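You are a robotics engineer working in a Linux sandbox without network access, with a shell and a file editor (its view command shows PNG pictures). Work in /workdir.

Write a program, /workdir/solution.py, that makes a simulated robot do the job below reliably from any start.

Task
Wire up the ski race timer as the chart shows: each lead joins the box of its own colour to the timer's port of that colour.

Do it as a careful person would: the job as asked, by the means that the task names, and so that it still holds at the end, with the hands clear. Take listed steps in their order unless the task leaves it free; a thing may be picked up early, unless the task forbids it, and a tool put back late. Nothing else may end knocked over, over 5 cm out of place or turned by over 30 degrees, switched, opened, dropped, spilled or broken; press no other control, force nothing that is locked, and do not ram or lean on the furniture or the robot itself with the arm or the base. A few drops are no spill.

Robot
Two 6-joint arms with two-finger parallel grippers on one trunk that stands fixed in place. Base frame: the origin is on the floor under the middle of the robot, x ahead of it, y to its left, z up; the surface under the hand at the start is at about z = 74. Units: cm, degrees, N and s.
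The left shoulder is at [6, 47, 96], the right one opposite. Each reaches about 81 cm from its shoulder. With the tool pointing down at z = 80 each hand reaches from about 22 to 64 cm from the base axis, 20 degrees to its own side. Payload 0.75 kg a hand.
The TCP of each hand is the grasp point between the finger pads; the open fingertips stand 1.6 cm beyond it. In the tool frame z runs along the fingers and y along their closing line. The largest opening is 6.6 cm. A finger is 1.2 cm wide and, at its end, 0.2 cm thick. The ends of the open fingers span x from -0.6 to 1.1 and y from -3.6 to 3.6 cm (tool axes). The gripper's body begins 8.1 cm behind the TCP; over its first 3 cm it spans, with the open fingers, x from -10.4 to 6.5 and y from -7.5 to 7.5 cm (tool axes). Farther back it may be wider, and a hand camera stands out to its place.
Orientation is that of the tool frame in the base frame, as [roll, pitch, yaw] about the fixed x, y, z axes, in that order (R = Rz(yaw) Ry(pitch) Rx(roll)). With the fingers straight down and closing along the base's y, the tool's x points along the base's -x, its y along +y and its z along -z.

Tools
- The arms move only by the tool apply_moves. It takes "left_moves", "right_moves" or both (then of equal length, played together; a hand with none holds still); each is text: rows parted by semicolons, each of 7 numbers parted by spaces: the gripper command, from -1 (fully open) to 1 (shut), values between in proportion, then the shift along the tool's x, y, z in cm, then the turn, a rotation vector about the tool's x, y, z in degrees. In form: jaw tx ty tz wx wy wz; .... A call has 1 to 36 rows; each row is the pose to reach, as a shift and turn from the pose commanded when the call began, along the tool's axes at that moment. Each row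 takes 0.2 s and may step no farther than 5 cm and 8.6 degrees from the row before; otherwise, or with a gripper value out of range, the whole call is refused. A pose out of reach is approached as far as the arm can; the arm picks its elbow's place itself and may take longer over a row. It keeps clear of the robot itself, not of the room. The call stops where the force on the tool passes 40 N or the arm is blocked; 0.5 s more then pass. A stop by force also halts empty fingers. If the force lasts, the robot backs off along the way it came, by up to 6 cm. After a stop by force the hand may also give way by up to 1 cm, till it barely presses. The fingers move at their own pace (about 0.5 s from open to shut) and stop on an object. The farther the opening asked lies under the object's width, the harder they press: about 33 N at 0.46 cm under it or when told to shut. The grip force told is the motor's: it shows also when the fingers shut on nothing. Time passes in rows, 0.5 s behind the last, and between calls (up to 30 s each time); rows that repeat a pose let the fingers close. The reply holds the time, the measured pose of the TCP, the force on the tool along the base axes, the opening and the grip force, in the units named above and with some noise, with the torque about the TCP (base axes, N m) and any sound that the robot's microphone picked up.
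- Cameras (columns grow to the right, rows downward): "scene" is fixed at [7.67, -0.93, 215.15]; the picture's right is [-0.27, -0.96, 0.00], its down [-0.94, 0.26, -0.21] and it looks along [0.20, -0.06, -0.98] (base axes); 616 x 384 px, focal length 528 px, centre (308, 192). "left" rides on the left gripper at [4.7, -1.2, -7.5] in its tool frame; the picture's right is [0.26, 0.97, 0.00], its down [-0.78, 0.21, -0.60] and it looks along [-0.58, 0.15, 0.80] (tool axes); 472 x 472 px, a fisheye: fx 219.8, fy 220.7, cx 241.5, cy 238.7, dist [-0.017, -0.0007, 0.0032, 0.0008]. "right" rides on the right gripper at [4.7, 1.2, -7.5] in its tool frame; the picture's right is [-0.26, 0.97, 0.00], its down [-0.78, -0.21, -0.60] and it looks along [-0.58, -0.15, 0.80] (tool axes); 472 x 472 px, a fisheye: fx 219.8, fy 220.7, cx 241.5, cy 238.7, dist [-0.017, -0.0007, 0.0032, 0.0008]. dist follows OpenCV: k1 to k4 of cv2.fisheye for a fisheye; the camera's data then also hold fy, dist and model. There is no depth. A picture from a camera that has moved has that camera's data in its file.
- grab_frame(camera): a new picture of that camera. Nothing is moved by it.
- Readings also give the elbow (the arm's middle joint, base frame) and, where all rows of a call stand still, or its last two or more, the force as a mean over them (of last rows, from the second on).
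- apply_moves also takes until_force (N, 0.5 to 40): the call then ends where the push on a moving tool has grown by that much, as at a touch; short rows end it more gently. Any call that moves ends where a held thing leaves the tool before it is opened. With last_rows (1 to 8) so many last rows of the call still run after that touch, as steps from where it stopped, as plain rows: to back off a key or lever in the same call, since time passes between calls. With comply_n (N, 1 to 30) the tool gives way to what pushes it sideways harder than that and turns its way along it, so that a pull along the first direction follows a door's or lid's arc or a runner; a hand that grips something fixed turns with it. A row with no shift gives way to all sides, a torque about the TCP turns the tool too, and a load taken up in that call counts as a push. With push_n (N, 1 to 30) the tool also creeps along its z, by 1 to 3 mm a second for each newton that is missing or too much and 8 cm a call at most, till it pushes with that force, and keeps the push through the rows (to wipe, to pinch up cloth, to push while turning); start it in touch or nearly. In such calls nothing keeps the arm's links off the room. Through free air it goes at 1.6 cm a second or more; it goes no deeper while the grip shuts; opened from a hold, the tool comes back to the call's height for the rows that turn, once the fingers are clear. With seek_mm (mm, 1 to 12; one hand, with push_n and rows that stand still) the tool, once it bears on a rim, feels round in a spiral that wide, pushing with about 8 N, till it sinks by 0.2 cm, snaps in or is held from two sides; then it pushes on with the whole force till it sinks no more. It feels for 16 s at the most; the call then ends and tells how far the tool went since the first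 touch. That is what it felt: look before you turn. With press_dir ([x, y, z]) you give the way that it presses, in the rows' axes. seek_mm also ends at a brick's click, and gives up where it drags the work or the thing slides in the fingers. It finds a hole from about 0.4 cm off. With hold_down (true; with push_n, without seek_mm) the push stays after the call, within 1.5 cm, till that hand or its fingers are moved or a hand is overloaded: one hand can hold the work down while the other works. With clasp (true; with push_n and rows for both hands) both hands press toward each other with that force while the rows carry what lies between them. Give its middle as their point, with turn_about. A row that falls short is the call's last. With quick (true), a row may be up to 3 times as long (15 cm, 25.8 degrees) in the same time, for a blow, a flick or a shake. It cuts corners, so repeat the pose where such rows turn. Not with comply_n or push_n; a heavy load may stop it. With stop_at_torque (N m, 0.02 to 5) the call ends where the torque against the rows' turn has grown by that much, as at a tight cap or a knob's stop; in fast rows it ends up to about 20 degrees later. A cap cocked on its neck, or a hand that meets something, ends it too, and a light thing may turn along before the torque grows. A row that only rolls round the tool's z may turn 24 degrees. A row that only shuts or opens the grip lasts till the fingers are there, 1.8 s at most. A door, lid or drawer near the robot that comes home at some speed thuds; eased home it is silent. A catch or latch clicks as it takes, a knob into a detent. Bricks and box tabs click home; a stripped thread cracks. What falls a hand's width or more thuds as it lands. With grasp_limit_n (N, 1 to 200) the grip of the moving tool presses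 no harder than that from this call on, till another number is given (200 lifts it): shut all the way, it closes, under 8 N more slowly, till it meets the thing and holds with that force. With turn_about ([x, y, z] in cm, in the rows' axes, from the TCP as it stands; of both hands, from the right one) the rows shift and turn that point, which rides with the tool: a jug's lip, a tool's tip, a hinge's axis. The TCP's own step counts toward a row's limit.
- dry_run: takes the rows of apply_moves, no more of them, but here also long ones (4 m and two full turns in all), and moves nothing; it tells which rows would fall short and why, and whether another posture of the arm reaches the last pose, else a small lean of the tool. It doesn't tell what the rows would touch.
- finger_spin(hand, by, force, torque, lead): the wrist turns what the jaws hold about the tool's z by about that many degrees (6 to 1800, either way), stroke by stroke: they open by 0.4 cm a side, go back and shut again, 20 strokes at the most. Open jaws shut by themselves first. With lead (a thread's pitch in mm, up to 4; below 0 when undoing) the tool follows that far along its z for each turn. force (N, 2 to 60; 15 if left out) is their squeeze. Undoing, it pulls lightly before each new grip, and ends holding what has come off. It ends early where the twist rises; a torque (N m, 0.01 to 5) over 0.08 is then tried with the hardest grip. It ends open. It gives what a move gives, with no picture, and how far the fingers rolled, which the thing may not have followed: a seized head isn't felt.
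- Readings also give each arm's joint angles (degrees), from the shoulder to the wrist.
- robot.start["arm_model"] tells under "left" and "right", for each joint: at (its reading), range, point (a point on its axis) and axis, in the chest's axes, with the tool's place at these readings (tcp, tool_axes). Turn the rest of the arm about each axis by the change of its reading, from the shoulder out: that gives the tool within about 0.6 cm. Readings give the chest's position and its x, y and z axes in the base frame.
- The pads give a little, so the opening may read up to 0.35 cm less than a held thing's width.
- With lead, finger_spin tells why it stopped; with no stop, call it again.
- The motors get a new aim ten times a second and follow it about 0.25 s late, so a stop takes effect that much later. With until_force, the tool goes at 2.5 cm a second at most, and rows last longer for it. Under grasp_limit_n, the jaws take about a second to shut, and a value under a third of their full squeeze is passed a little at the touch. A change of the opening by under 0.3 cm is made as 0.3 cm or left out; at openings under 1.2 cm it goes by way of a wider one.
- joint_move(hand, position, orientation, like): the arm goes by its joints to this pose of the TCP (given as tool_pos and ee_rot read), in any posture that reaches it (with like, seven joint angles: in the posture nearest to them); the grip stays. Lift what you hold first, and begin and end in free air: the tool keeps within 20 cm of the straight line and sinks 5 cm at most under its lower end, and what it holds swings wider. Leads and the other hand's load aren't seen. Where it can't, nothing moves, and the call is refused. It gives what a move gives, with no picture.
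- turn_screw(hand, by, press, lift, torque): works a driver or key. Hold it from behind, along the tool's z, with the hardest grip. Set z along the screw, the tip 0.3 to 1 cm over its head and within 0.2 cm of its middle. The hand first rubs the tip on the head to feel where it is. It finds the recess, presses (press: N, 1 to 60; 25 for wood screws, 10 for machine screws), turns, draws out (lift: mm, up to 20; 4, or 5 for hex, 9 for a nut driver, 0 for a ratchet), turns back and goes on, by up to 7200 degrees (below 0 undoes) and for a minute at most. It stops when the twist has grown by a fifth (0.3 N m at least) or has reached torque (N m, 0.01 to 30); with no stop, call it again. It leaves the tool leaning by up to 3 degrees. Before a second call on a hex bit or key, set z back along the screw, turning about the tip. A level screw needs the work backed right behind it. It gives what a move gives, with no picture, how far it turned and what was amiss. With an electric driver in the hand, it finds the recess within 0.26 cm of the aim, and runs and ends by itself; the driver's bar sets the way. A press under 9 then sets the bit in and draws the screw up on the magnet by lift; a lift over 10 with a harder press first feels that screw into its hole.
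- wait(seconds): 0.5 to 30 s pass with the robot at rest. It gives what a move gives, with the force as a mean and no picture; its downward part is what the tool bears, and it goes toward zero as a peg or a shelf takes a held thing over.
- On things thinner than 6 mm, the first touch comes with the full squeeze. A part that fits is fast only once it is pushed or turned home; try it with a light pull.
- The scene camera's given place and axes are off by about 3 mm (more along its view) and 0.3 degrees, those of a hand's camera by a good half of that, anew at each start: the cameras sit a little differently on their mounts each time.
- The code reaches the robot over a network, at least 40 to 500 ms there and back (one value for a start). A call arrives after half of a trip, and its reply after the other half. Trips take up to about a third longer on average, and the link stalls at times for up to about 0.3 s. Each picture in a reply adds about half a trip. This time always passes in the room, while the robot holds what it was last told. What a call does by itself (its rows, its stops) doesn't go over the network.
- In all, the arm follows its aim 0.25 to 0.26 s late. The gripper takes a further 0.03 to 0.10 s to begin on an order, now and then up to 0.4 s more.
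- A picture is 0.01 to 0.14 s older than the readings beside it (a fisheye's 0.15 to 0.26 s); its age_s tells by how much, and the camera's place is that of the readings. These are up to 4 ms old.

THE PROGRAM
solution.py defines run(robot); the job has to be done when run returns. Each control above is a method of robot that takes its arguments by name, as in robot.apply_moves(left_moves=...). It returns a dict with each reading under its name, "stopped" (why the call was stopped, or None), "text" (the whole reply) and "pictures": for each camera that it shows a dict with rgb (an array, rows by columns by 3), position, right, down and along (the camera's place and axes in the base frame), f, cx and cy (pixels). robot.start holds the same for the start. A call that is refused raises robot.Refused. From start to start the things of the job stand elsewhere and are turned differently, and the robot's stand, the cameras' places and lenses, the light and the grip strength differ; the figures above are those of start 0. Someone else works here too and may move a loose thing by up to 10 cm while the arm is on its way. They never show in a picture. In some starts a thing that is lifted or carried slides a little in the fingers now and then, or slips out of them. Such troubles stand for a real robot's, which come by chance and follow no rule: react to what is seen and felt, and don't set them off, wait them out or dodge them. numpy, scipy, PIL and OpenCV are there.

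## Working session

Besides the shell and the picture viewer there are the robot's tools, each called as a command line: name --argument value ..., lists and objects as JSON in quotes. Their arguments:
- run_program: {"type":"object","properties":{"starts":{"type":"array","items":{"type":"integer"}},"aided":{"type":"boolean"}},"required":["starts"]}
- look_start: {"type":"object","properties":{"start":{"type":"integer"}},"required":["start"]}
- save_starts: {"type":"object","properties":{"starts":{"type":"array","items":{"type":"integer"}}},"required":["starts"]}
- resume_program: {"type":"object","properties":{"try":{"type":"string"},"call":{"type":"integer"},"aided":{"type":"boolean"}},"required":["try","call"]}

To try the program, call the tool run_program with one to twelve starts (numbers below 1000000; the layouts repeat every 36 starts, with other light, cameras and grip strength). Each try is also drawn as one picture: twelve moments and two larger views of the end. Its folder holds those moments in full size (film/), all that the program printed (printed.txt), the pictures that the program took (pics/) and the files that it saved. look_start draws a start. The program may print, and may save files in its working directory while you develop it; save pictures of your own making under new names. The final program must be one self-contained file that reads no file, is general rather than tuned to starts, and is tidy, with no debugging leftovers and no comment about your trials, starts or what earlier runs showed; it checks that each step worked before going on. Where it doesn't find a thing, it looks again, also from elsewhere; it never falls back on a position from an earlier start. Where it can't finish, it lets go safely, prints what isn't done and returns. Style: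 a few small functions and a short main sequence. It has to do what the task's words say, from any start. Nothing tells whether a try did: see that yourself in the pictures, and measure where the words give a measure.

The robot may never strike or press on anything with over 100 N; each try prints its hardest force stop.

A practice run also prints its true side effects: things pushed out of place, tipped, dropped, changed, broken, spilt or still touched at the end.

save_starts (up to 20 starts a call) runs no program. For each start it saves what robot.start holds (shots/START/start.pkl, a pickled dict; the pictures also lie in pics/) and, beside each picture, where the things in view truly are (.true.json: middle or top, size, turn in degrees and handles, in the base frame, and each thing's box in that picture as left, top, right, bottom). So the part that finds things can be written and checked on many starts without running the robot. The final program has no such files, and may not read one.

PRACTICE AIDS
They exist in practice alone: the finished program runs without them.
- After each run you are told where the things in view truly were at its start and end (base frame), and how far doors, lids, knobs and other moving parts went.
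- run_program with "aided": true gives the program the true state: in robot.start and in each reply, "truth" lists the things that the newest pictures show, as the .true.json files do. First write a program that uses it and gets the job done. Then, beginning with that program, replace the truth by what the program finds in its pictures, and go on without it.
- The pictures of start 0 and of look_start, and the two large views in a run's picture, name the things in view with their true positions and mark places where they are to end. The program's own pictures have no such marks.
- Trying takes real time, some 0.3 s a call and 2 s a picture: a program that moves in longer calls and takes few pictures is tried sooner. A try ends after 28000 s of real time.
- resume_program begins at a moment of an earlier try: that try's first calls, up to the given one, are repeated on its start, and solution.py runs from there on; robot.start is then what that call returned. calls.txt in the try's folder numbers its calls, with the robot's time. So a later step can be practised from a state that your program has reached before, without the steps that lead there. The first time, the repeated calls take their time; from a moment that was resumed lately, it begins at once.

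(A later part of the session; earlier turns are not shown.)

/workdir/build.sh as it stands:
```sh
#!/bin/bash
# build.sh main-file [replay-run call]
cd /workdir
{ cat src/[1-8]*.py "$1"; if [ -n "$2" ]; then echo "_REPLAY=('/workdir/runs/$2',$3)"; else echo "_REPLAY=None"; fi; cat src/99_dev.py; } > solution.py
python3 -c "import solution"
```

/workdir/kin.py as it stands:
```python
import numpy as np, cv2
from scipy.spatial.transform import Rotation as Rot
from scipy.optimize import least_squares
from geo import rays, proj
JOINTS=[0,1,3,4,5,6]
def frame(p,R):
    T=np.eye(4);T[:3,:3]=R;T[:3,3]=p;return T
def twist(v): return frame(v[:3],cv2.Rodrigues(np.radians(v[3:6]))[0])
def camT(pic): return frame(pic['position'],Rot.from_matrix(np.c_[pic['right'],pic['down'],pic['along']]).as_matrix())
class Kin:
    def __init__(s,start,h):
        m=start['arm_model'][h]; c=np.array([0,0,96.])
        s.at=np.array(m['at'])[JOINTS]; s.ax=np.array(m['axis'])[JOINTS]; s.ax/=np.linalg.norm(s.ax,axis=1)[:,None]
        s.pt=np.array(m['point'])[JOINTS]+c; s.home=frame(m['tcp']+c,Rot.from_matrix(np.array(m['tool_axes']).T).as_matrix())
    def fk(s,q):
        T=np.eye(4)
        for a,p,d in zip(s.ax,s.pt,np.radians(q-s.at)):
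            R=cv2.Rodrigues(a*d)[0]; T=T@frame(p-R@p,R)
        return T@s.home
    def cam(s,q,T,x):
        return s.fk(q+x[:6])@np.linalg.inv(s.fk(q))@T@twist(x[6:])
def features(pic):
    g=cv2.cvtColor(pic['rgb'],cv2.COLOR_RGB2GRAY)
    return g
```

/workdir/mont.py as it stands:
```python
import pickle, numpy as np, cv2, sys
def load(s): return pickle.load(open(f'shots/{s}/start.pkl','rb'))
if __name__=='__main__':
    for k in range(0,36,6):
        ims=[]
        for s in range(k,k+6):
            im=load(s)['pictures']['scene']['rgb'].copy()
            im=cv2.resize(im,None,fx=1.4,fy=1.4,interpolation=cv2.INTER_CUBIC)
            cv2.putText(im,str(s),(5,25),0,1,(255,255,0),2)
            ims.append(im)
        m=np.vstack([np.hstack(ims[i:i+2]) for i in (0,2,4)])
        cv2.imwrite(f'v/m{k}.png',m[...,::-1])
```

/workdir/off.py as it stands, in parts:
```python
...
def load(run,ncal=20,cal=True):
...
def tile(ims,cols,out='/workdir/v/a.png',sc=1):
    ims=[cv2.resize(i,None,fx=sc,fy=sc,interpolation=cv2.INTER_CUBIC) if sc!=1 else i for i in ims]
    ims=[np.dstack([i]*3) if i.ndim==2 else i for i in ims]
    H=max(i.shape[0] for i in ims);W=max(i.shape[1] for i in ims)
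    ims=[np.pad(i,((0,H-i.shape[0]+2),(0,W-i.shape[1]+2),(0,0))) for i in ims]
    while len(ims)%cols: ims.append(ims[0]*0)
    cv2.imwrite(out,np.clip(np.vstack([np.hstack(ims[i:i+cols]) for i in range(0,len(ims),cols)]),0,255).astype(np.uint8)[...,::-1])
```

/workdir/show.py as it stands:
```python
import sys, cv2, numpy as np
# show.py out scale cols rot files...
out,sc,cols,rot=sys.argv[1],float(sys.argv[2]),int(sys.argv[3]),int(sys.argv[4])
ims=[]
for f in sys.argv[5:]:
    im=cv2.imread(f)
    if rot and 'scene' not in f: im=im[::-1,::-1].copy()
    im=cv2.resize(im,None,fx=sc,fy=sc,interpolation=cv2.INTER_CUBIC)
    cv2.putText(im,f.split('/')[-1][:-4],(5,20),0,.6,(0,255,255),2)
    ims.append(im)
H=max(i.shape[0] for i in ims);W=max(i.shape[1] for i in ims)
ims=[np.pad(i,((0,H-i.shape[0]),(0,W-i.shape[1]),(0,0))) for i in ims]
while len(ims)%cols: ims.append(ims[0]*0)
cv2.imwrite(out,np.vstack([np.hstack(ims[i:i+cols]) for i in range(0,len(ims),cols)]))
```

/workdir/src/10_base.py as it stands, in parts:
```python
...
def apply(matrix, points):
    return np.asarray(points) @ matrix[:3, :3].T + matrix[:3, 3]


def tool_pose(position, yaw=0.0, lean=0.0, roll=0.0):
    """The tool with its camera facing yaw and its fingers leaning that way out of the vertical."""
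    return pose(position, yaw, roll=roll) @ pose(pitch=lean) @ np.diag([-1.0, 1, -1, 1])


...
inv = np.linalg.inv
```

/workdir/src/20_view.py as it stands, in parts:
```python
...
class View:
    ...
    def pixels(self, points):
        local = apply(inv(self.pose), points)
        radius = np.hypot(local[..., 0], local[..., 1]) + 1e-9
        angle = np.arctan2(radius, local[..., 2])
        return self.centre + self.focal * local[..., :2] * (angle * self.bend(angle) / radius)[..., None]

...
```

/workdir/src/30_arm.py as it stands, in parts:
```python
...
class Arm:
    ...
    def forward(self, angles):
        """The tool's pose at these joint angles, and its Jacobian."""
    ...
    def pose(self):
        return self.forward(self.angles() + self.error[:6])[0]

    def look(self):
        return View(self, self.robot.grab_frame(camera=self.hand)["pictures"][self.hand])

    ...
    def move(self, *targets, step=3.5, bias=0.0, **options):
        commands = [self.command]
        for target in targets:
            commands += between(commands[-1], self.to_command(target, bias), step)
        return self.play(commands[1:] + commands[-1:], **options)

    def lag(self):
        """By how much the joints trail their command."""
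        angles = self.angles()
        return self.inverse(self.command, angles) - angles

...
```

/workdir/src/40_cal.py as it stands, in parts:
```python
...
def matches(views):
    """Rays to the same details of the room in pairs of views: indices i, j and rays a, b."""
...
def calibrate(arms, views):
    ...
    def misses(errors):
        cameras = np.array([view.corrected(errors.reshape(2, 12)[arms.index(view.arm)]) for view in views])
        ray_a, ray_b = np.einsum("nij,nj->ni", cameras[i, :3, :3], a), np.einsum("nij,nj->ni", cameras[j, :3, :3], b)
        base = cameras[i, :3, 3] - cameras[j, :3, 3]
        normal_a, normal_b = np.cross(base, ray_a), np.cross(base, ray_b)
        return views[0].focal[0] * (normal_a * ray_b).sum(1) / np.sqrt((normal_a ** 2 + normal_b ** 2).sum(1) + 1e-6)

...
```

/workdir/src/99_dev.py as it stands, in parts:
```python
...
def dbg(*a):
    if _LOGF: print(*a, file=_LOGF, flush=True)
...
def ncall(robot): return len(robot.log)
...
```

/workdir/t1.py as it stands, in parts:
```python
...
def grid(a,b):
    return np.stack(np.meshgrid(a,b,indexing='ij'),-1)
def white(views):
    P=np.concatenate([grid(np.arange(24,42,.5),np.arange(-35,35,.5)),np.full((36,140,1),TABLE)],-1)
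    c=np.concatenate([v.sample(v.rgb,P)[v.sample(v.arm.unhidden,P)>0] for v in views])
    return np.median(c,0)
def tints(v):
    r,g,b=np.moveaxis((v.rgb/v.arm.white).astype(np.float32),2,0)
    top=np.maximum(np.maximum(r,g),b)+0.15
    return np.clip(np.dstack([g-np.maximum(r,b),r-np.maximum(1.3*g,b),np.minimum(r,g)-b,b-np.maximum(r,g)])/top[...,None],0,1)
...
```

```bash
cd /workdir && cat tri.py | head -40; python3 - <<'E'
from off import *
arms,views,lg=load('008_start2');views=views[:20]
i,j,a,b=matches(views)
C=np.array([v.pose for v in views])
A=np.einsum('nij,nj->ni',C[i,:3,:3],a);B=np.einsum('nij,nj->ni',C[j,:3,:3],b)
oa,ob=C[i,:3,3],C[j,:3,3];n=np.cross(A,B);d=ob-oa
s=(np.cross(d,B)*n).sum(1)/(n*n).sum(1);t=(np.cross(d,A)*n).sum(1)/(n*n).sum(1)
P=(oa+A*s[:,None]+ob+B*t[:,None])/2;gap=np.linalg.norm(oa+A*s[:,None]-ob-B*t[:,None],axis=1)
ok=(gap<.15)&(np.linalg.norm(n,axis=1)>.2)&(s>0)
print(len(i),ok.sum())
import matplotlib; matplotlib.use('Agg'); import matplotlib.pyplot as plt
f,ax=plt.subplots(1,2,figsize=(18,9));ax[0].plot(P[ok,0],P[ok,2],'.',ms=3);ax[0].set_xlim(15,85);ax[0].set_ylim(70,100);ax[0].grid()
ax[1].plot(P[ok,1],P[ok,0],'.',ms=3);ax[1].set_xlim(60,-60);ax[1].set_ylim(15,85);ax[1].grid();plt.tight_layout();plt.savefig('v/a.png')
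k=ok&(P[:,0]<47)&(P[:,0]>22)&(abs(P[:,2]-74.5)<2);print(np.percentile(P[k,2],[10,25,50,75,90]),k.sum())
E
```

```text
from kin import *
from mont import load
np.set_printoptions(precision=2,suppress=True,linewidth=160)
def tri(obs):
    A=np.zeros((3,3));b=np.zeros(3)
    for T,pic,uv in obs:
        d=T[:3,:3]@rays(pic,uv)[0];P=np.eye(3)-np.outer(d,d);A+=P;b+=P@T[:3,3]
    return np.linalg.solve(A,b)
def ob(s,uv):
    p=load(s)['pictures']['scene'];return camT(p),p,uv
if __name__=='__main__':
    print(tri([ob(3,(398,329)),ob(28,(393,35))]))
    T,p,uv=ob(3,(397,345));d=T[:3,:3]@rays(p,uv)[0];print(T[:3,3]+d*(-58-T[1,3])/d[1])
    T,p,uv=ob(14,(211,38));d=T[:3,:3]@rays(p,uv)[0];print(T[:3,3]+d*(83.3-T[2,3])/d[2])
7652 2837Traceback (most recent call last):
  File "<stdin>", line 11, in <module>
ModuleNotFoundError: No module named 'matplotlib'
```

View /workdir/v/a.png

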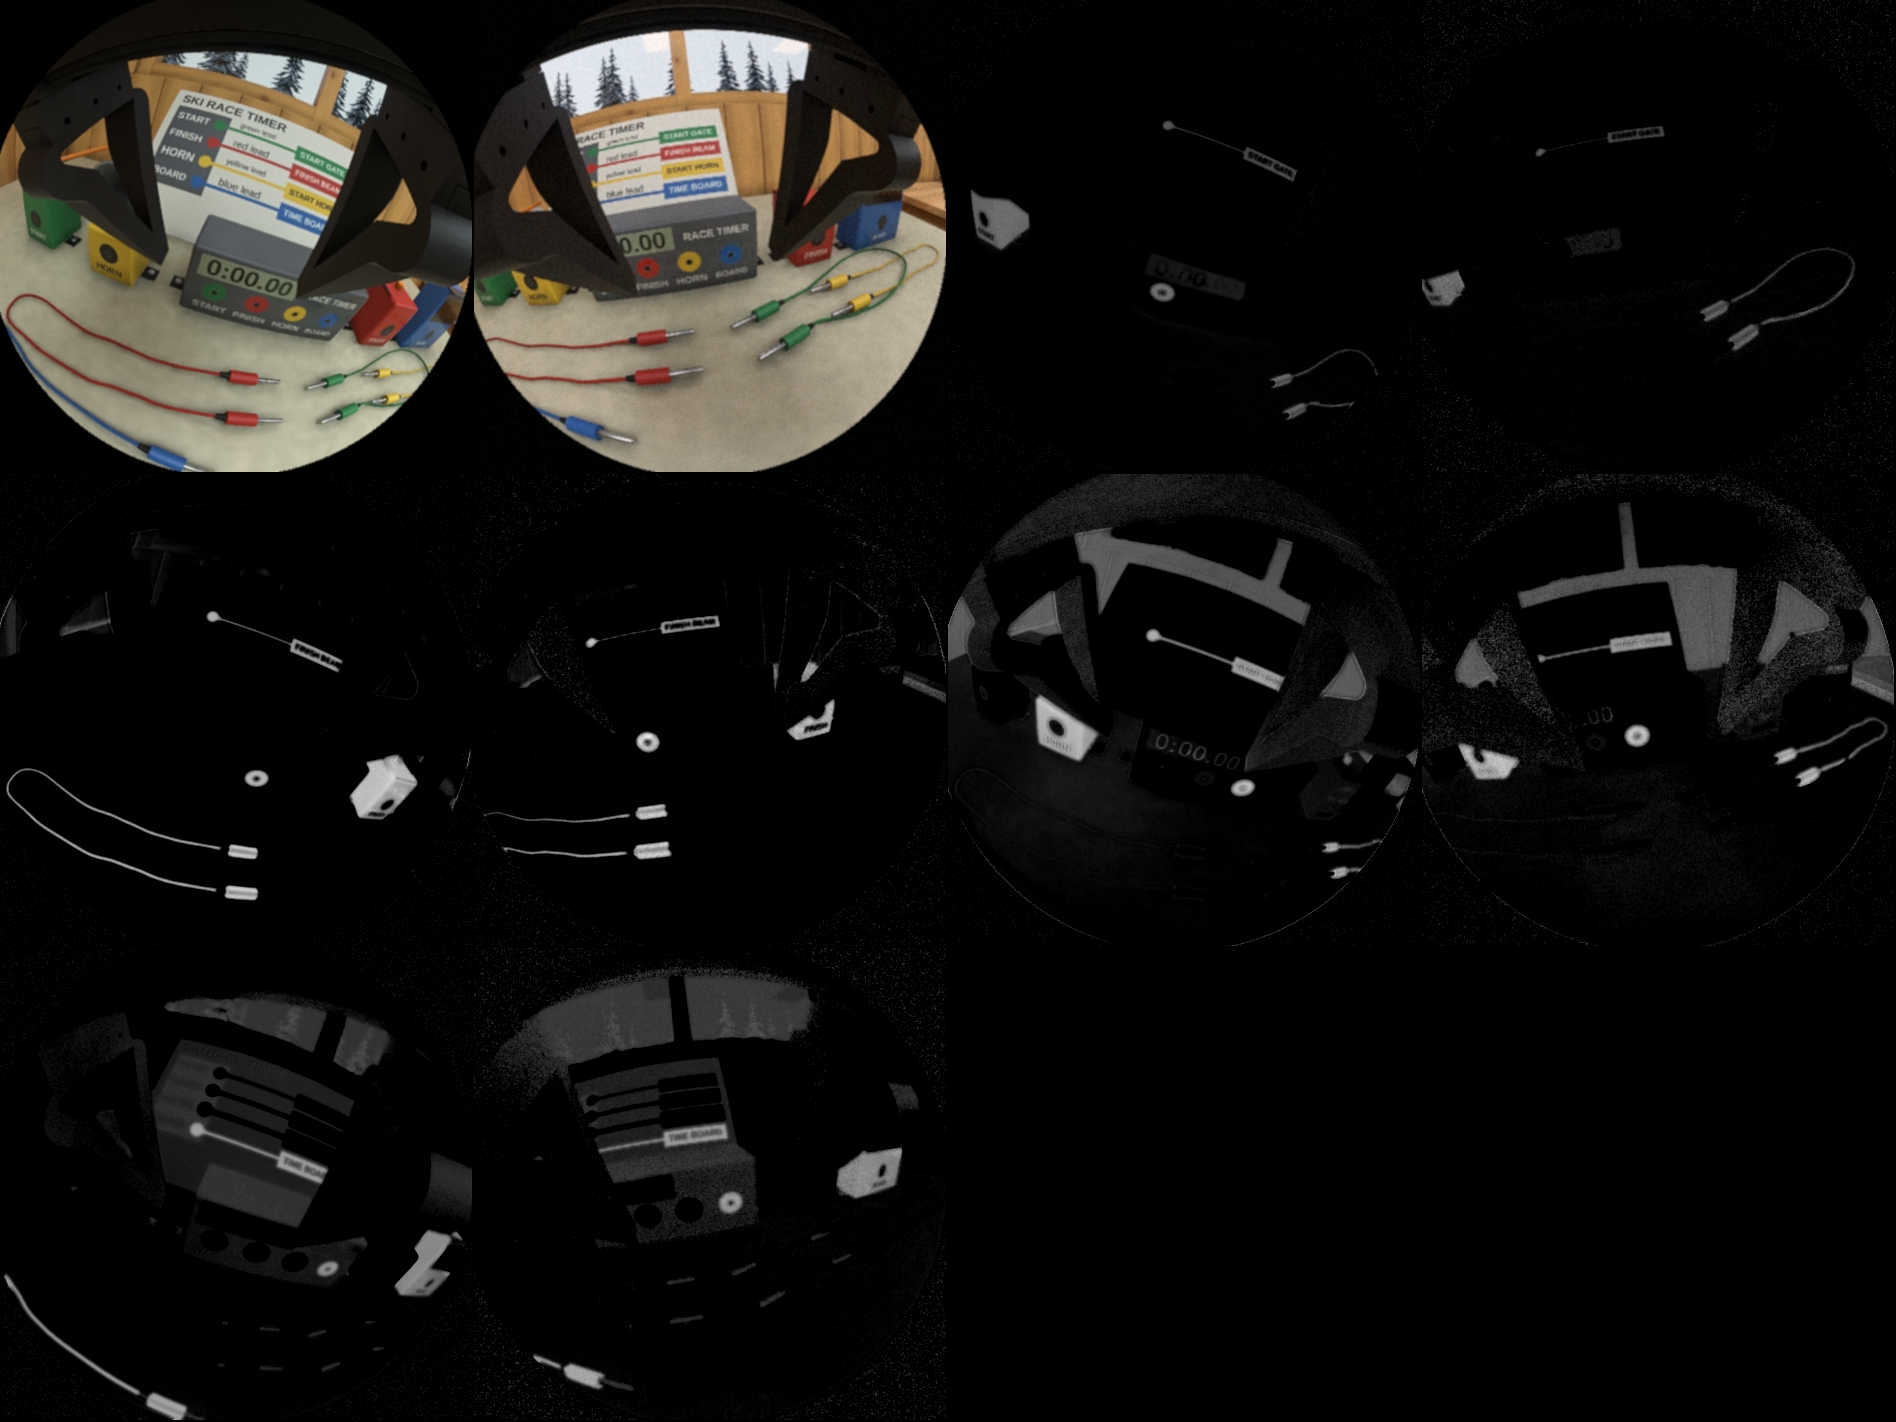

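```bash
cd /workdir && cat >> off.py <<'E'
def scatter(xy,xr,yr,size=(900,700),col=None,gridstep=None):
    im=np.full((size[1],size[0],3),255,np.uint8)
    f=lambda p:(int((p[0]-xr[0])/(xr[1]-xr[0])*size[0]),int((yr[1]-p[1])/(yr[1]-yr[0])*size[1]))
    gx,gy=gridstep or (5,5)
    for x in np.arange(np.ceil(min(xr)/gx)*gx,max(xr),gx): cv2.line(im,f((x,yr[0])),f((x,yr[1])),(220,220,220));cv2.putText(im,f'{x:g}',(f((x,0))[0],size[1]-5),0,.4,0)
    for y in np.arange(np.ceil(min(yr)/gy)*gy,max(yr),gy): cv2.line(im,f((xr[0],y)),f((xr[1],y)),(220,220,220));cv2.putText(im,f'{y:g}',(2,f((0,y))[1]),0,.4,0)
    for k,p in enumerate(xy):
        if np.isfinite(p).all() and abs(np.array(p)).max()<1e4: cv2.circle(im,f(p),1,(200,0,0) if col is None else col[k],-1)
    return im
def cloud(views):
    i,j,a,b=matches(views)
    C=np.array([v.pose for v in views])
    A=np.einsum('nij,nj->ni',C[i,:3,:3],a);B=np.einsum('nij,nj->ni',C[j,:3,:3],b)
    oa,ob=C[i,:3,3],C[j,:3,3];n=np.cross(A,B);d=ob-oa
    s=(np.cross(d,B)*n).sum(1)/(n*n).sum(1);t=(np.cross(d,A)*n).sum(1)/(n*n).sum(1)
    P=(oa+A*s[:,None]+ob+B*t[:,None])/2;gap=np.linalg.norm(oa+A*s[:,None]-ob-B*t[:,None],axis=1)
    ok=(gap<.15)&(np.linalg.norm(n,axis=1)>.2)&(s>0)
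    return P[ok],i[ok],j[ok]
E
python3 - <<'E'
from off import *
ims=[]
for run in ('008_start2','007_start2'):
    arms,views,lg=load(run);views=views[:20]
    if run[:3]=='007':
        pass
    P,i,j=cloud(views)
    col=[(200,0,0) if b<10 else (0,0,200) if a>=10 else (0,150,0) for a,b in zip(i,j)]
    ims+=[scatter(P[:,[0,2]],(20,60),(72,86),col=col,gridstep=(1,1)),scatter(P[:,[1,0]],(50,-50),(20,60),col=col,gridstep=(5,1))]
    k=(P[:,0]<47)&(P[:,0]>22)&(abs(P[:,2]-74.5)<2);print(np.percentile(P[k,2],[10,25,50,75,90]),k.sum())
tile(ims,2)
E
```

```text
[74.01 74.36 74.95 75.4  75.59] 386
0.6013817480719794
[74.12 74.49 75.   75.34 75.57] 378
```

View /workdir/v/a.png

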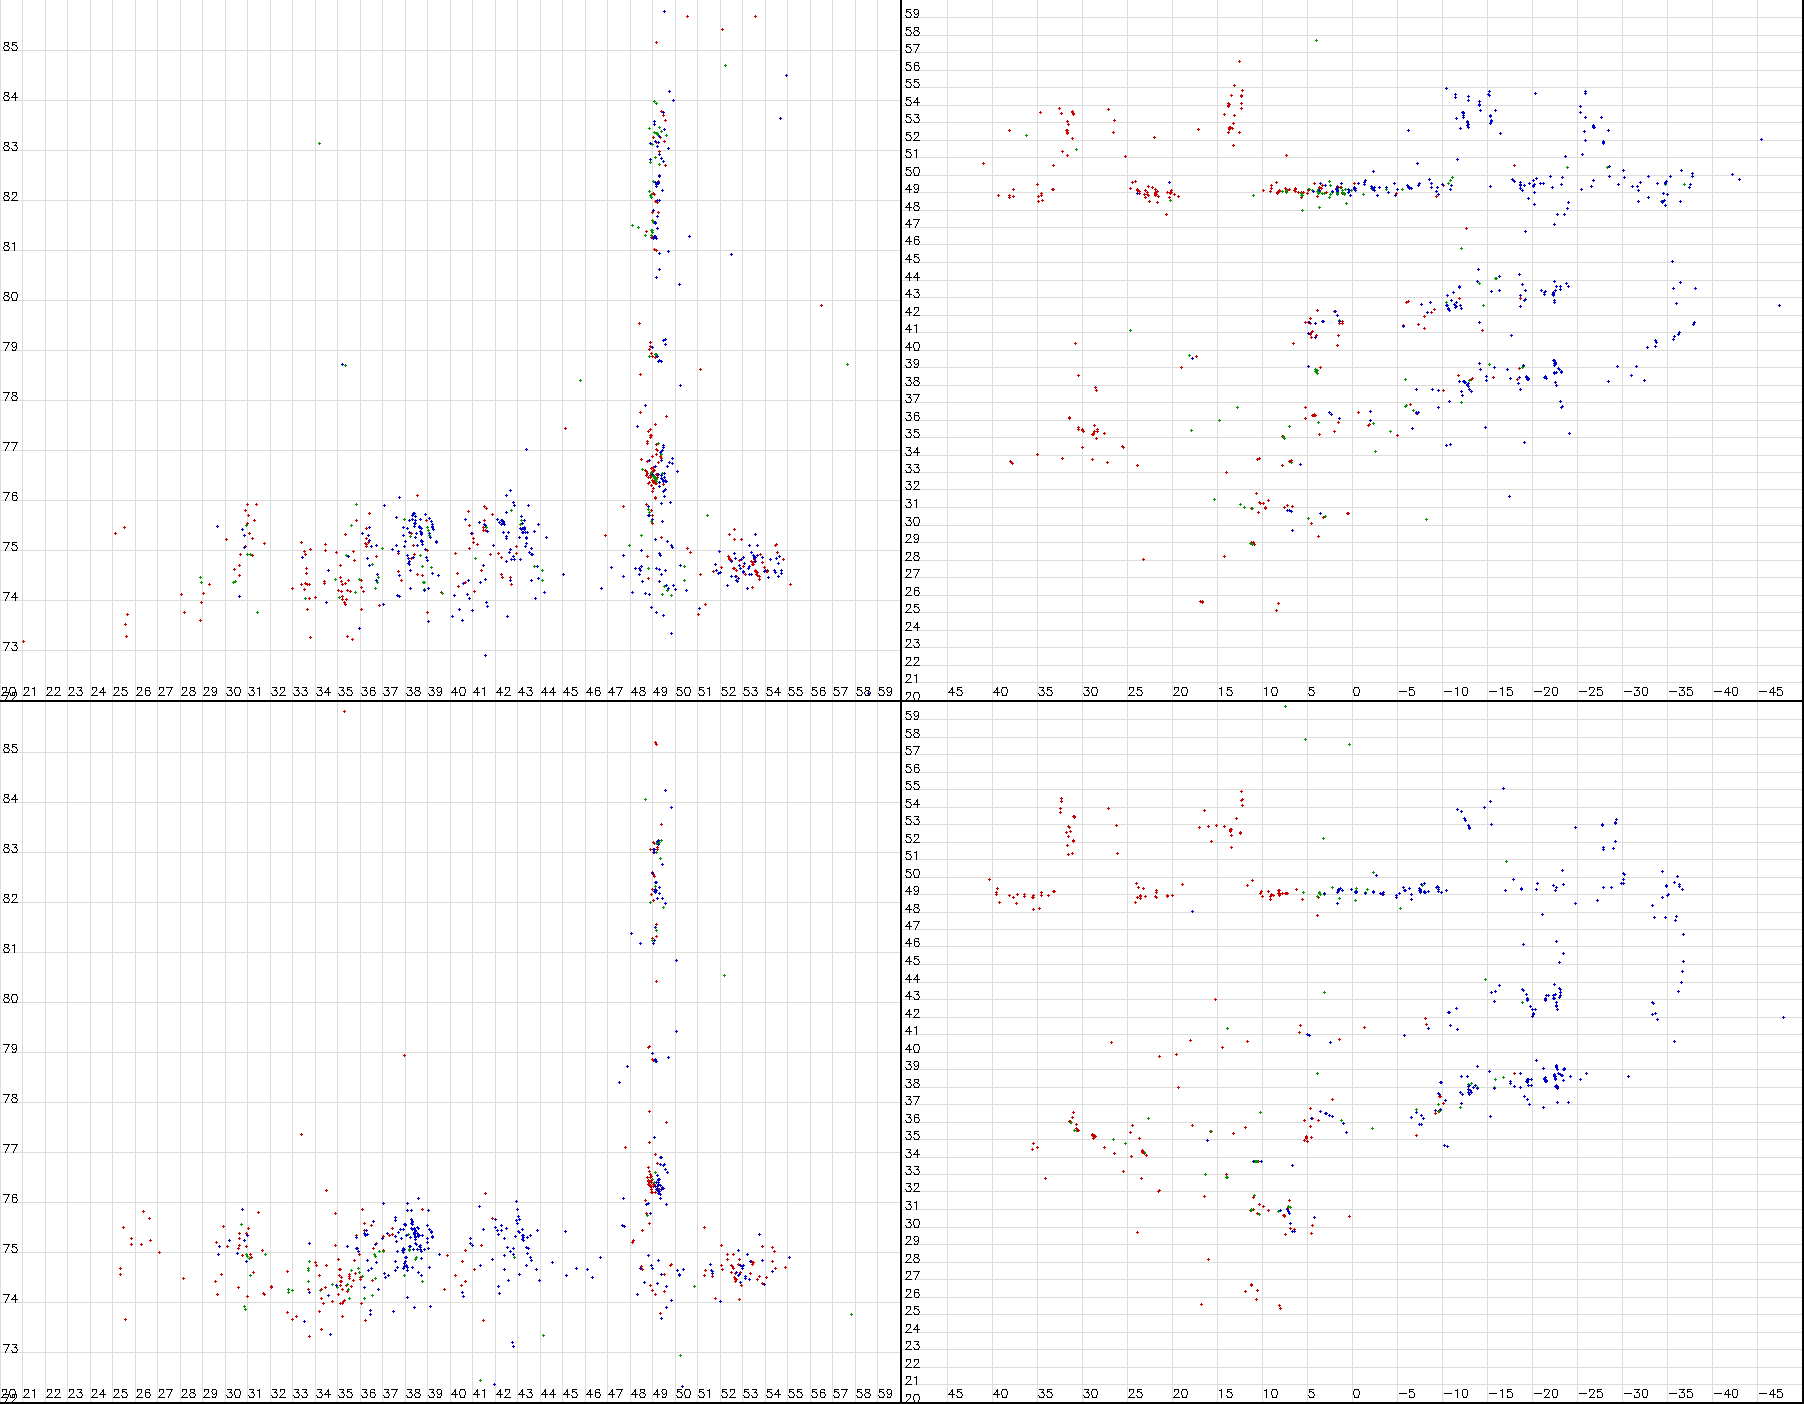

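```bash
cd /workdir && python3 - <<'E'
from t1 import *
arms,views,lg=load('008_start2')
for a in arms: a.white=white([v for v in views[:20] if v.arm is a])
ims=[]
for k in (21,23,24,26):
    v=views[k];ims.append(v.rgb[::-1,::-1][200:380,150:330])
    a=v.arm;print(v.n,a.forward(v.angles+a.error[:6])[0][:3,3])
for k in (21,23,24,26):
    v=views[k];ims.append((255*(v.rgb/255.)**.5)[::-1,::-1][200:380,150:330])
for k in (21,23,24,26):
    v=views[k];ims.append(tints(v)[::-1,::-1,1][200:380,150:330]*400)
tile(ims,4,sc=2.6)
E
```

```text
75 [40.82  2.58 78.22]
79 [41.13  2.24 76.17]
81 [41.22  2.16 76.17]
85 [39.62  8.64 79.82]
```

View /workdir/v/a.png

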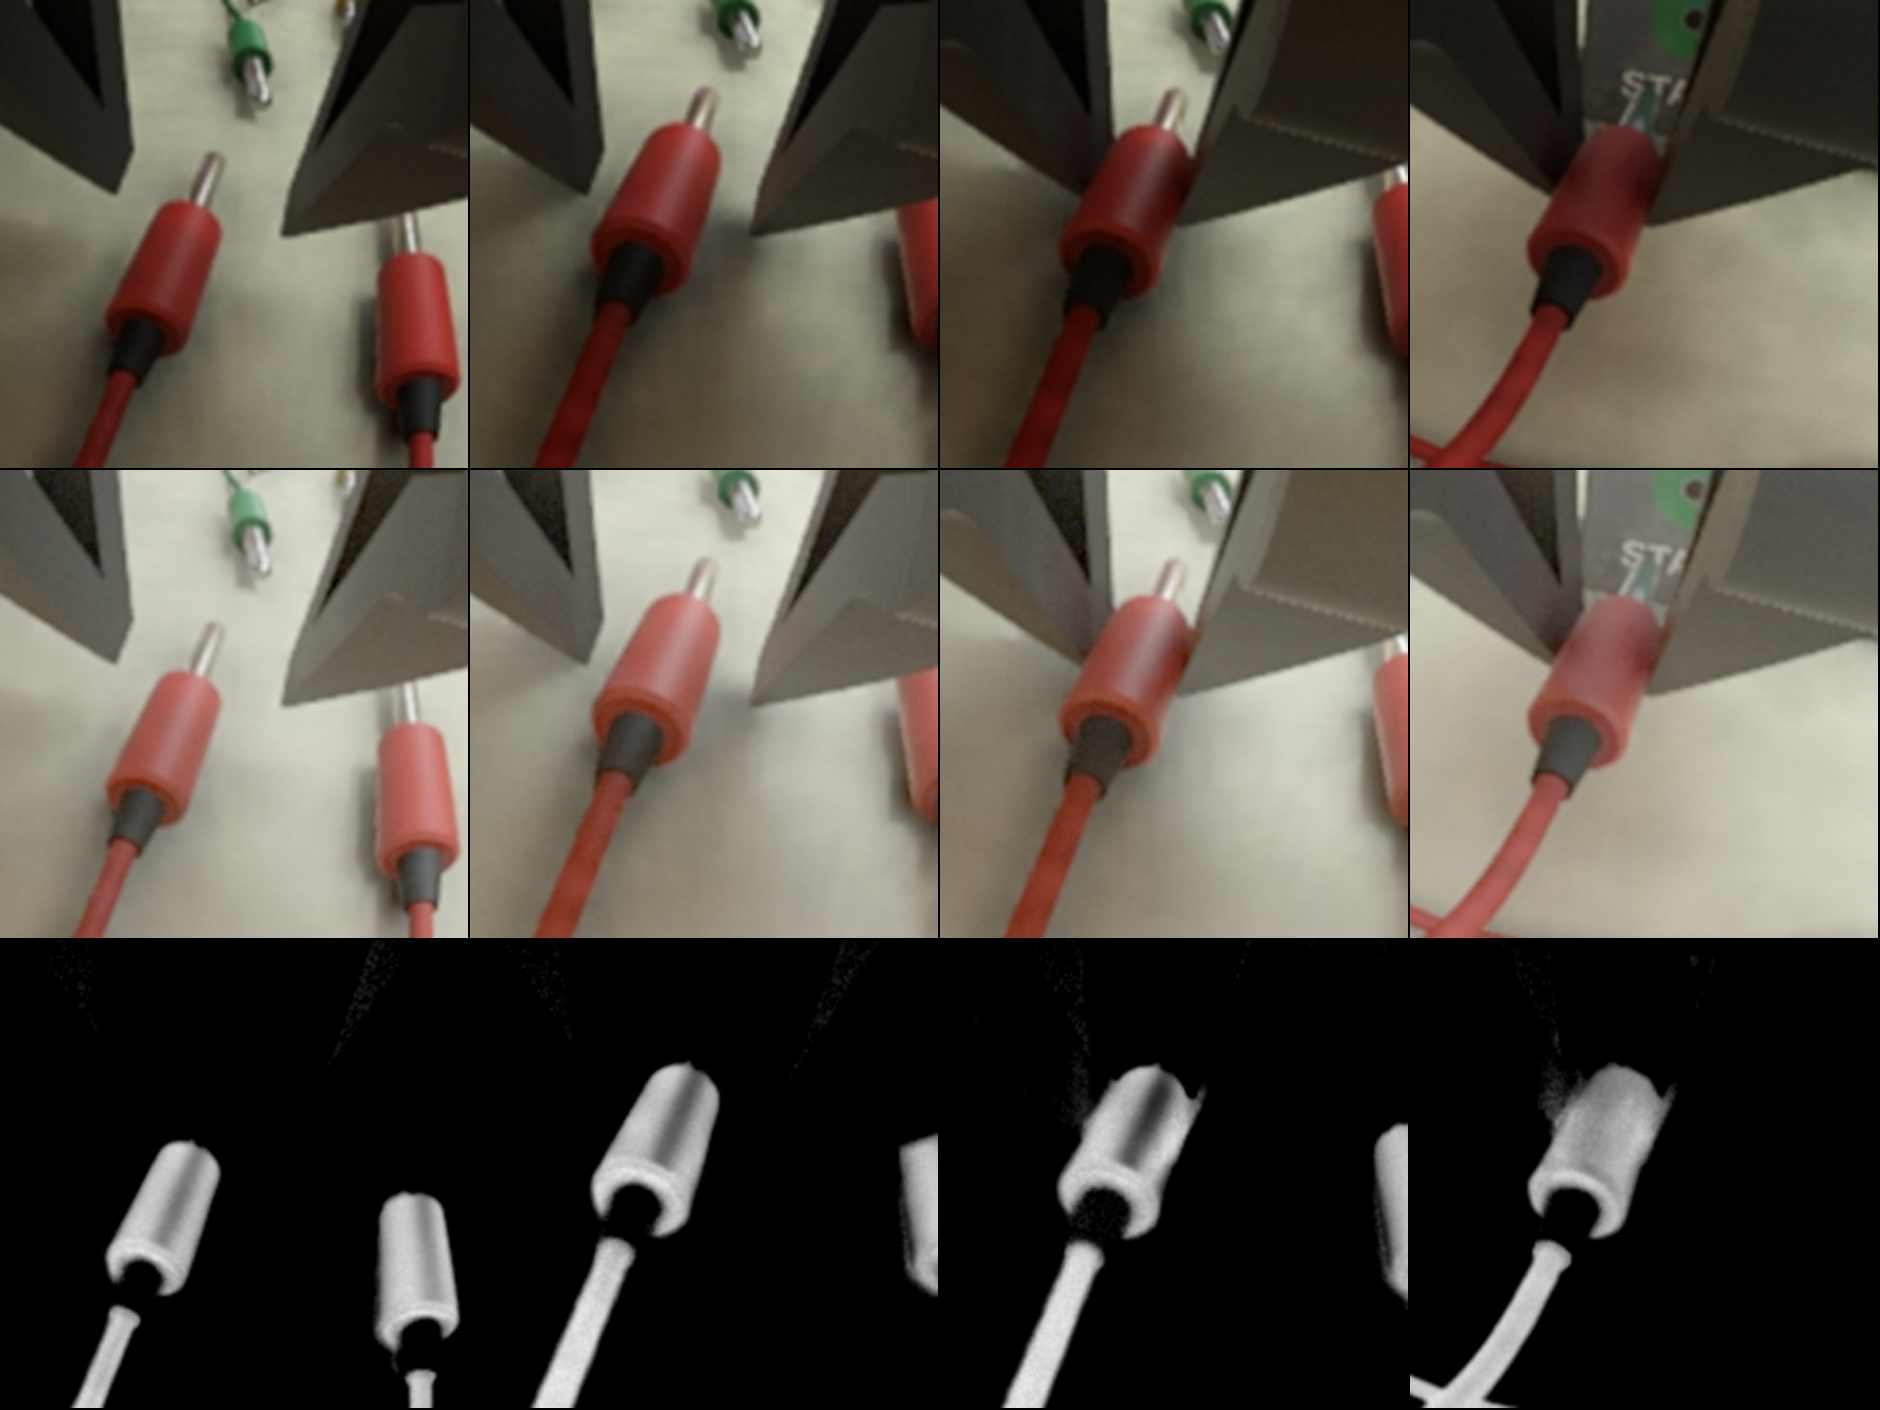

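```bash
cd /workdir && cp exp1.py exp2.py && cat >> exp2.py <<'E'
    held=inv(plug@pose((0.1,0.22,1.42))@tool_pose((0,0,0),0,30))@plug   # plug in tool
    held=inv(tool_pose((0,0,0),0,30))@pose((-0.45,0,-1.02))
    S=pose((49.15,2.88,78.91),0.5)
    at=lambda d,up=0,left=0: S@pose((d-4.5,left,up))@inv(held)     # d: depth of the tip in the socket
    def rep(tag):
        P=inv(S)@a.pose()@held
        dbg(tag,ncall(robot),'tip',apply(P,[4.5,0,0]),'dir',np.degrees(P[1:3,0]),'F',a.reply['left_contact_force'],a.reply['left_width'],[l for l in a.reply['text'].split('\n')[18:]])
    a.move(at(-4,1.5),step=2); rep('a'); 
    a.move(at(-3,0.7),step=1,bias=a.lag()); rep('b')
    a.move(at(-2,0.2),step=1,bias=a.lag()); rep('c')
    a.move(at(-1.3),step=1,bias=a.lag()); rep('d'); a.look()
    a.move(at(-.6),step=1,bias=a.lag()); rep('e'); a.look()
    b=a.lag()
    for d in np.arange(-.3,4.3,.3):
        ok=a.move(at(d),bias=b); rep(round(d,1))
        if round(d,1) in (0.3,1.5,3.0,4.2): a.look()
        if not ok: break
    a.look()
E
./build.sh exp2.py 008_start2 85
```

```text
(no output)
```

resume_program --try "008_start2" --call 85

```text
start 2: the program ran to its end; ended at 147 s after 23 calls; force stops 2, the hardest at 40 N; side effects: timer red lead b is still touched; picture: runs/009_start2/film.png
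truly, at the start (base frame, cm): green lead middle [42.6, -25.6, 74.4]; green jack plug middle [37.0, -10.2, 74.7], turned 16.0 degrees; green jack plug middle [41.6, -8.8, 74.7], turned 17.0 degrees; red lead middle [38.2, 18.3, 74.3]; red jack plug middle [36.2, 1.4, 74.7], turned -178.0 degrees; red jack plug middle [41.0, 1.6, 74.7], turned 2.0 degrees; yellow lead middle [40.9, -36.5, 74.3]; yellow jack plug middle [38.2, -19.7, 74.7], turned -179.0 degrees; yellow jack plug middle [43.0, -19.6, 74.7], turned -179.0 degrees; blue lead middle [31.2, 24.3, 74.3]; blue jack plug middle [25.9, 8.2, 74.7], turned -11.0 degrees; blue jack plug middle [30.6, 7.3, 74.7], turned -11.0 degrees
truly, at the end (base frame, cm): green lead middle [42.6, -25.6, 74.4]; green jack plug middle [37.0, -10.2, 74.7], turned 16.0 degrees; green jack plug middle [41.6, -8.8, 74.7], turned 17.0 degrees; red lead middle [36.7, 14.7, 74.4]; red jack plug middle [36.3, 0.8, 74.8], turned -161.0 degrees; red jack plug middle [46.1, 2.5, 77.6], turned 138.0 degrees; yellow lead middle [40.9, -36.5, 74.3]; yellow jack plug middle [38.2, -19.7, 74.7], turned -179.0 degrees; yellow jack plug middle [43.0, -19.6, 74.7], turned -179.0 degrees; blue lead middle [31.1, 24.3, 74.3]; blue jack plug middle [25.9, 8.2, 74.7], turned -11.0 degrees; blue jack plug middle [30.5, 7.3, 74.8], turned 171.0 degrees; wiring chart middle [73.1, 6.7, 87.3], turned -92.0 degrees
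```

```bash
cd /workdir && tail -n +45 runs/009_start2/dbg.txt | cut -c1-250; python3 show.py v/a.png 1 4 1 $(ls runs/009_start2/pics/*.png | tail -6)
```

```text
b 87 tip [-3.29 -0.02  0.55] dir [ 0.23 -0.25] F [-5.8, 8.6, 3.0] 1.34 ['chest position: [-0.0, 0.01, 96.01]', 'chest axes: [[1.0, 0.0, 0.0], [0.0, 1.0, 0.0], [0.0, 0.0, 1.0]]', 'stops so far: 1, the hardest at 40 N']
c 88 tip [-1.91  0.06  0.2 ] dir [0.07 0.03] F [-6.2, 9.6, 2.4] 1.34 ['chest position: [-0.0, 0.01, 96.01]', 'chest axes: [[1.0, 0.0, 0.0], [0.0, 1.0, 0.0], [0.0, 0.0, 1.0]]', 'stops so far: 1, the hardest at 40 N']
d 89 tip [-1.31  0.04  0.04] dir [0.07 0.23] F [-6.2, 8.7, 1.1] 1.34 ['chest position: [-0.0, 0.01, 96.01]', 'chest axes: [[1.0, 0.0, 0.0], [0.0, 1.0, 0.0], [0.0, 0.0, 1.0]]', 'stops so far: 1, the hardest at 40 N']
e 91 tip [-0.64 -0.14 -0.07] dir [0.01 0.2 ] F [-6.2, 10.7, 1.8] 1.34 ['chest position: [-0.0, 0.01, 96.01]', 'chest axes: [[1.0, 0.0, 0.0], [0.0, 1.0, 0.0], [0.0, 0.0, 1.0]]', 'stops so far: 1, the hardest at 40 N']
-0.3 93 tip [-0.27 -0.07  0.11] dir [-0.11 -0.13] F [-6.7, 10.0, 1.8] 1.34 ['chest position: [-0.0, 0.01, 96.01]', 'chest axes: [[1.0, 0.0, 0.0], [0.0, 1.0, 0.0], [0.0, 0.0, 1.0]]', 'stops so far: 1, the hardest at 40 N']
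0.0 94 tip [ 0.04 -0.06  0.07] dir [-0.11 -0.14] F [-6.3, 11.1, 0.9] 1.34 ['chest position: [-0.0, 0.01, 96.01]', 'chest axes: [[1.0, 0.0, 0.0], [0.0, 1.0, 0.0], [0.0, 0.0, 1.0]]', 'stops so far: 1, the hardest at 40 N']
0.3 95 tip [ 0.26 -0.04  0.01] dir [ 0.03 -0.24] F [-8.1, 11.6, 1.9] 1.34 ['chest position: [-0.0, 0.01, 96.01]', 'chest axes: [[1.0, 0.0, 0.0], [0.0, 1.0, 0.0], [0.0, 0.0, 1.0]]', 'stops so far: 1, the hardest at 40 N']
0.6 97 tip [ 0.28 -0.03 -0.02] dir [ 0.27 -0.56] F [-12.8, 13.9, 5.3] 1.34 ['chest position: [-0.02, 0.02, 96.01]', 'chest axes: [[1.0, 0.0, 0.0002], [0.0, 1.0, -0.0001], [-0.0002, 0.0001, 1.0]]', 'stops so far: 1, the hardest at 40 N']
0.9 98 tip [ 0.3  -0.09 -0.27] dir [ 0.31 -0.86] F [-14.4, 16.2, 6.2] 1.34 ['chest position: [-0.02, 0.02, 96.01]', 'chest axes: [[1.0, 0.0, 0.0002], [0.0, 1.0, -0.0001], [-0.0002, 0.0001, 1.0]]', 'stops so far: 1, the hardest at 40 N']
1.2 99 tip [ 0.41 -0.06 -0.68] dir [ 0.21 -1.16] F [-15.7, 15.5, 1.6] 1.34 ['chest position: [-0.02, 0.02, 96.01]', 'chest axes: [[1.0, 0.0, 0.0002], [0.0, 1.0, -0.0001], [-0.0002, 0.0001, 1.0]]', 'stops so far: 1, the hardest at 40 N']
1.5 100 tip [ 0.4  -0.09 -0.76] dir [ 0.4  -1.47] F [-18.9, 17.5, 4.3] 1.34 ['chest position: [-0.02, 0.02, 96.01]', 'chest axes: [[1.0, 0.0, 0.0003], [0.0, 1.0, -0.0001], [-0.0003, 0.0001, 1.0]]', 'stops so far: 1, the hardest at 40 N']
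1.8 102 tip [ 0.54 -0.06 -1.07] dir [ 0.5  -1.78] F [-19.3, 18.0, 2.5] 1.34 ['chest position: [-0.02, 0.02, 96.01]', 'chest axes: [[1.0, 0.0, 0.0003], [0.0, 1.0, -0.0002], [-0.0003, 0.0002, 1.0]]', 'stops so far: 1, the hardest at 40 N']
2.1 103 tip [ 0.92  0.05 -1.07] dir [ 0.53 -1.99] F [-21.4, 20.4, 3.9] 1.34 ['chest position: [-0.03, 0.03, 96.01]', 'chest axes: [[1.0, 0.0, 0.0003], [0.0, 1.0, -0.0002], [-0.0003, 0.0002, 1.0]]', 'stops so far: 1, the hardest at 40 N']
2.4 104 tip [ 0.93  0.06 -1.06] dir [ 0.63 -2.09] F [-23.7, 21.5, 4.9] 1.34 ['chest position: [-0.04, 0.03, 96.01]', 'chest axes: [[1.0, 0.0, 0.0004], [0.0, 1.0, -0.0002], [-0.0004, 0.0002, 1.0]]', 'stops so far: 1, the hardest at 40 N']
2.7 105 tip [ 0.94  0.06 -1.09] dir [ 0.77 -2.4 ] F [-28.7, 26.6, 7.0] 1.34 ['chest position: [-0.05, 0.04, 96.01]', 'chest axes: [[1.0, 0.0, 0.0006], [0.0, 1.0, -0.0003], [-0.0006, 0.0003, 1.0]]', 'stops so far: 1, the hardest at 40 N']
  call 106 apply_moves stopped: stopped in row 2 (left hand): the force on the tool passed its limit at 40 N (the readings are from after the stop); the commanded pose is now the measured one
3.0 106 tip [ 0.94  0.06 -1.11] dir [ 0.92 -2.6 ] F [-1.9, 1.5, 2.7] 1.34 ['chest position: [-0.01, 0.01, 96.01]', 'chest axes: [[1.0, -0.0001, 0.0001], [0.0001, 1.0, -0.0001], [-0.0001, 0.0001, 1.0]]', 'stops so far: 2, the hardest at 40 N', 'stoppe
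real time 47 calls 108
```

View /workdir/v/a.png

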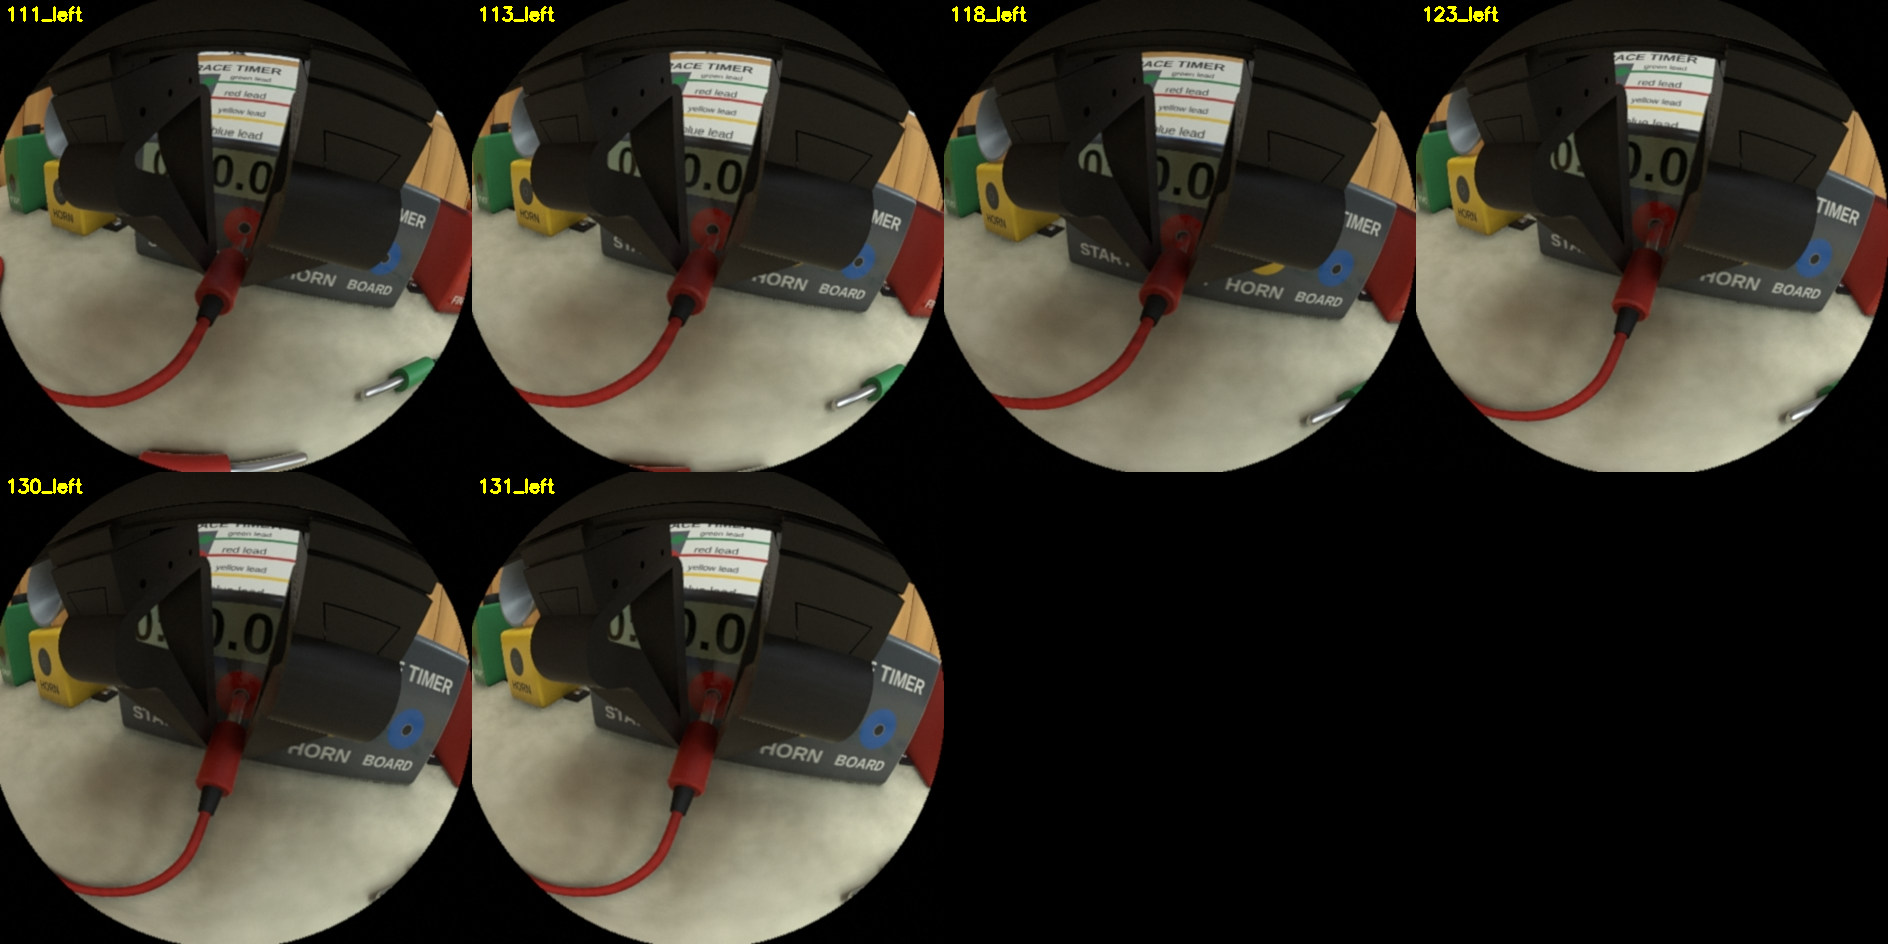

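```bash
cd /workdir && python3 - <<'E'
from t1 import *
arms,views,lg=load('009_start2')
ims=[]
S=pose((49.15,2.88,78.91),0.5)
held=inv(tool_pose((0,0,0),0,30))@pose((-0.45,0,-1.02))
ang=np.linspace(0,2*np.pi,24,endpoint=False);C=np.c_[0*ang,np.cos(ang),np.sin(ang)]
for mark in (0,1):
  for v in views[27:31]:
    im=cv2.resize((255*(v.rgb/255.)**.55).astype(np.uint8)[::-1,::-1][195:335,190:285],None,fx=5,fy=5,interpolation=cv2.INTER_CUBIC)
    a=v.arm;P=a.forward(v.angles+a.error[:6])[0]@held
    if mark:
      for pts,col in ((apply(S,C*1.45),(0,255,0)),(apply(S,C*.32),(0,255,0)),(apply(P,C*.75+[1.5,0,0]),(0,255,255)),(apply(P,C*.75-[1.5,0,0]),(0,255,255)),(apply(P,C*.3+[4.5,0,0]),(255,255,0))):
        for p in v.pixels(pts): cv2.circle(im,tuple(np.round((471-p-[190,195]+.5)*5-.5).astype(int).tolist()),1,col,-1)
    ims.append(im)
tile(ims,4)
E
```

```text
0.6250653423941454
```

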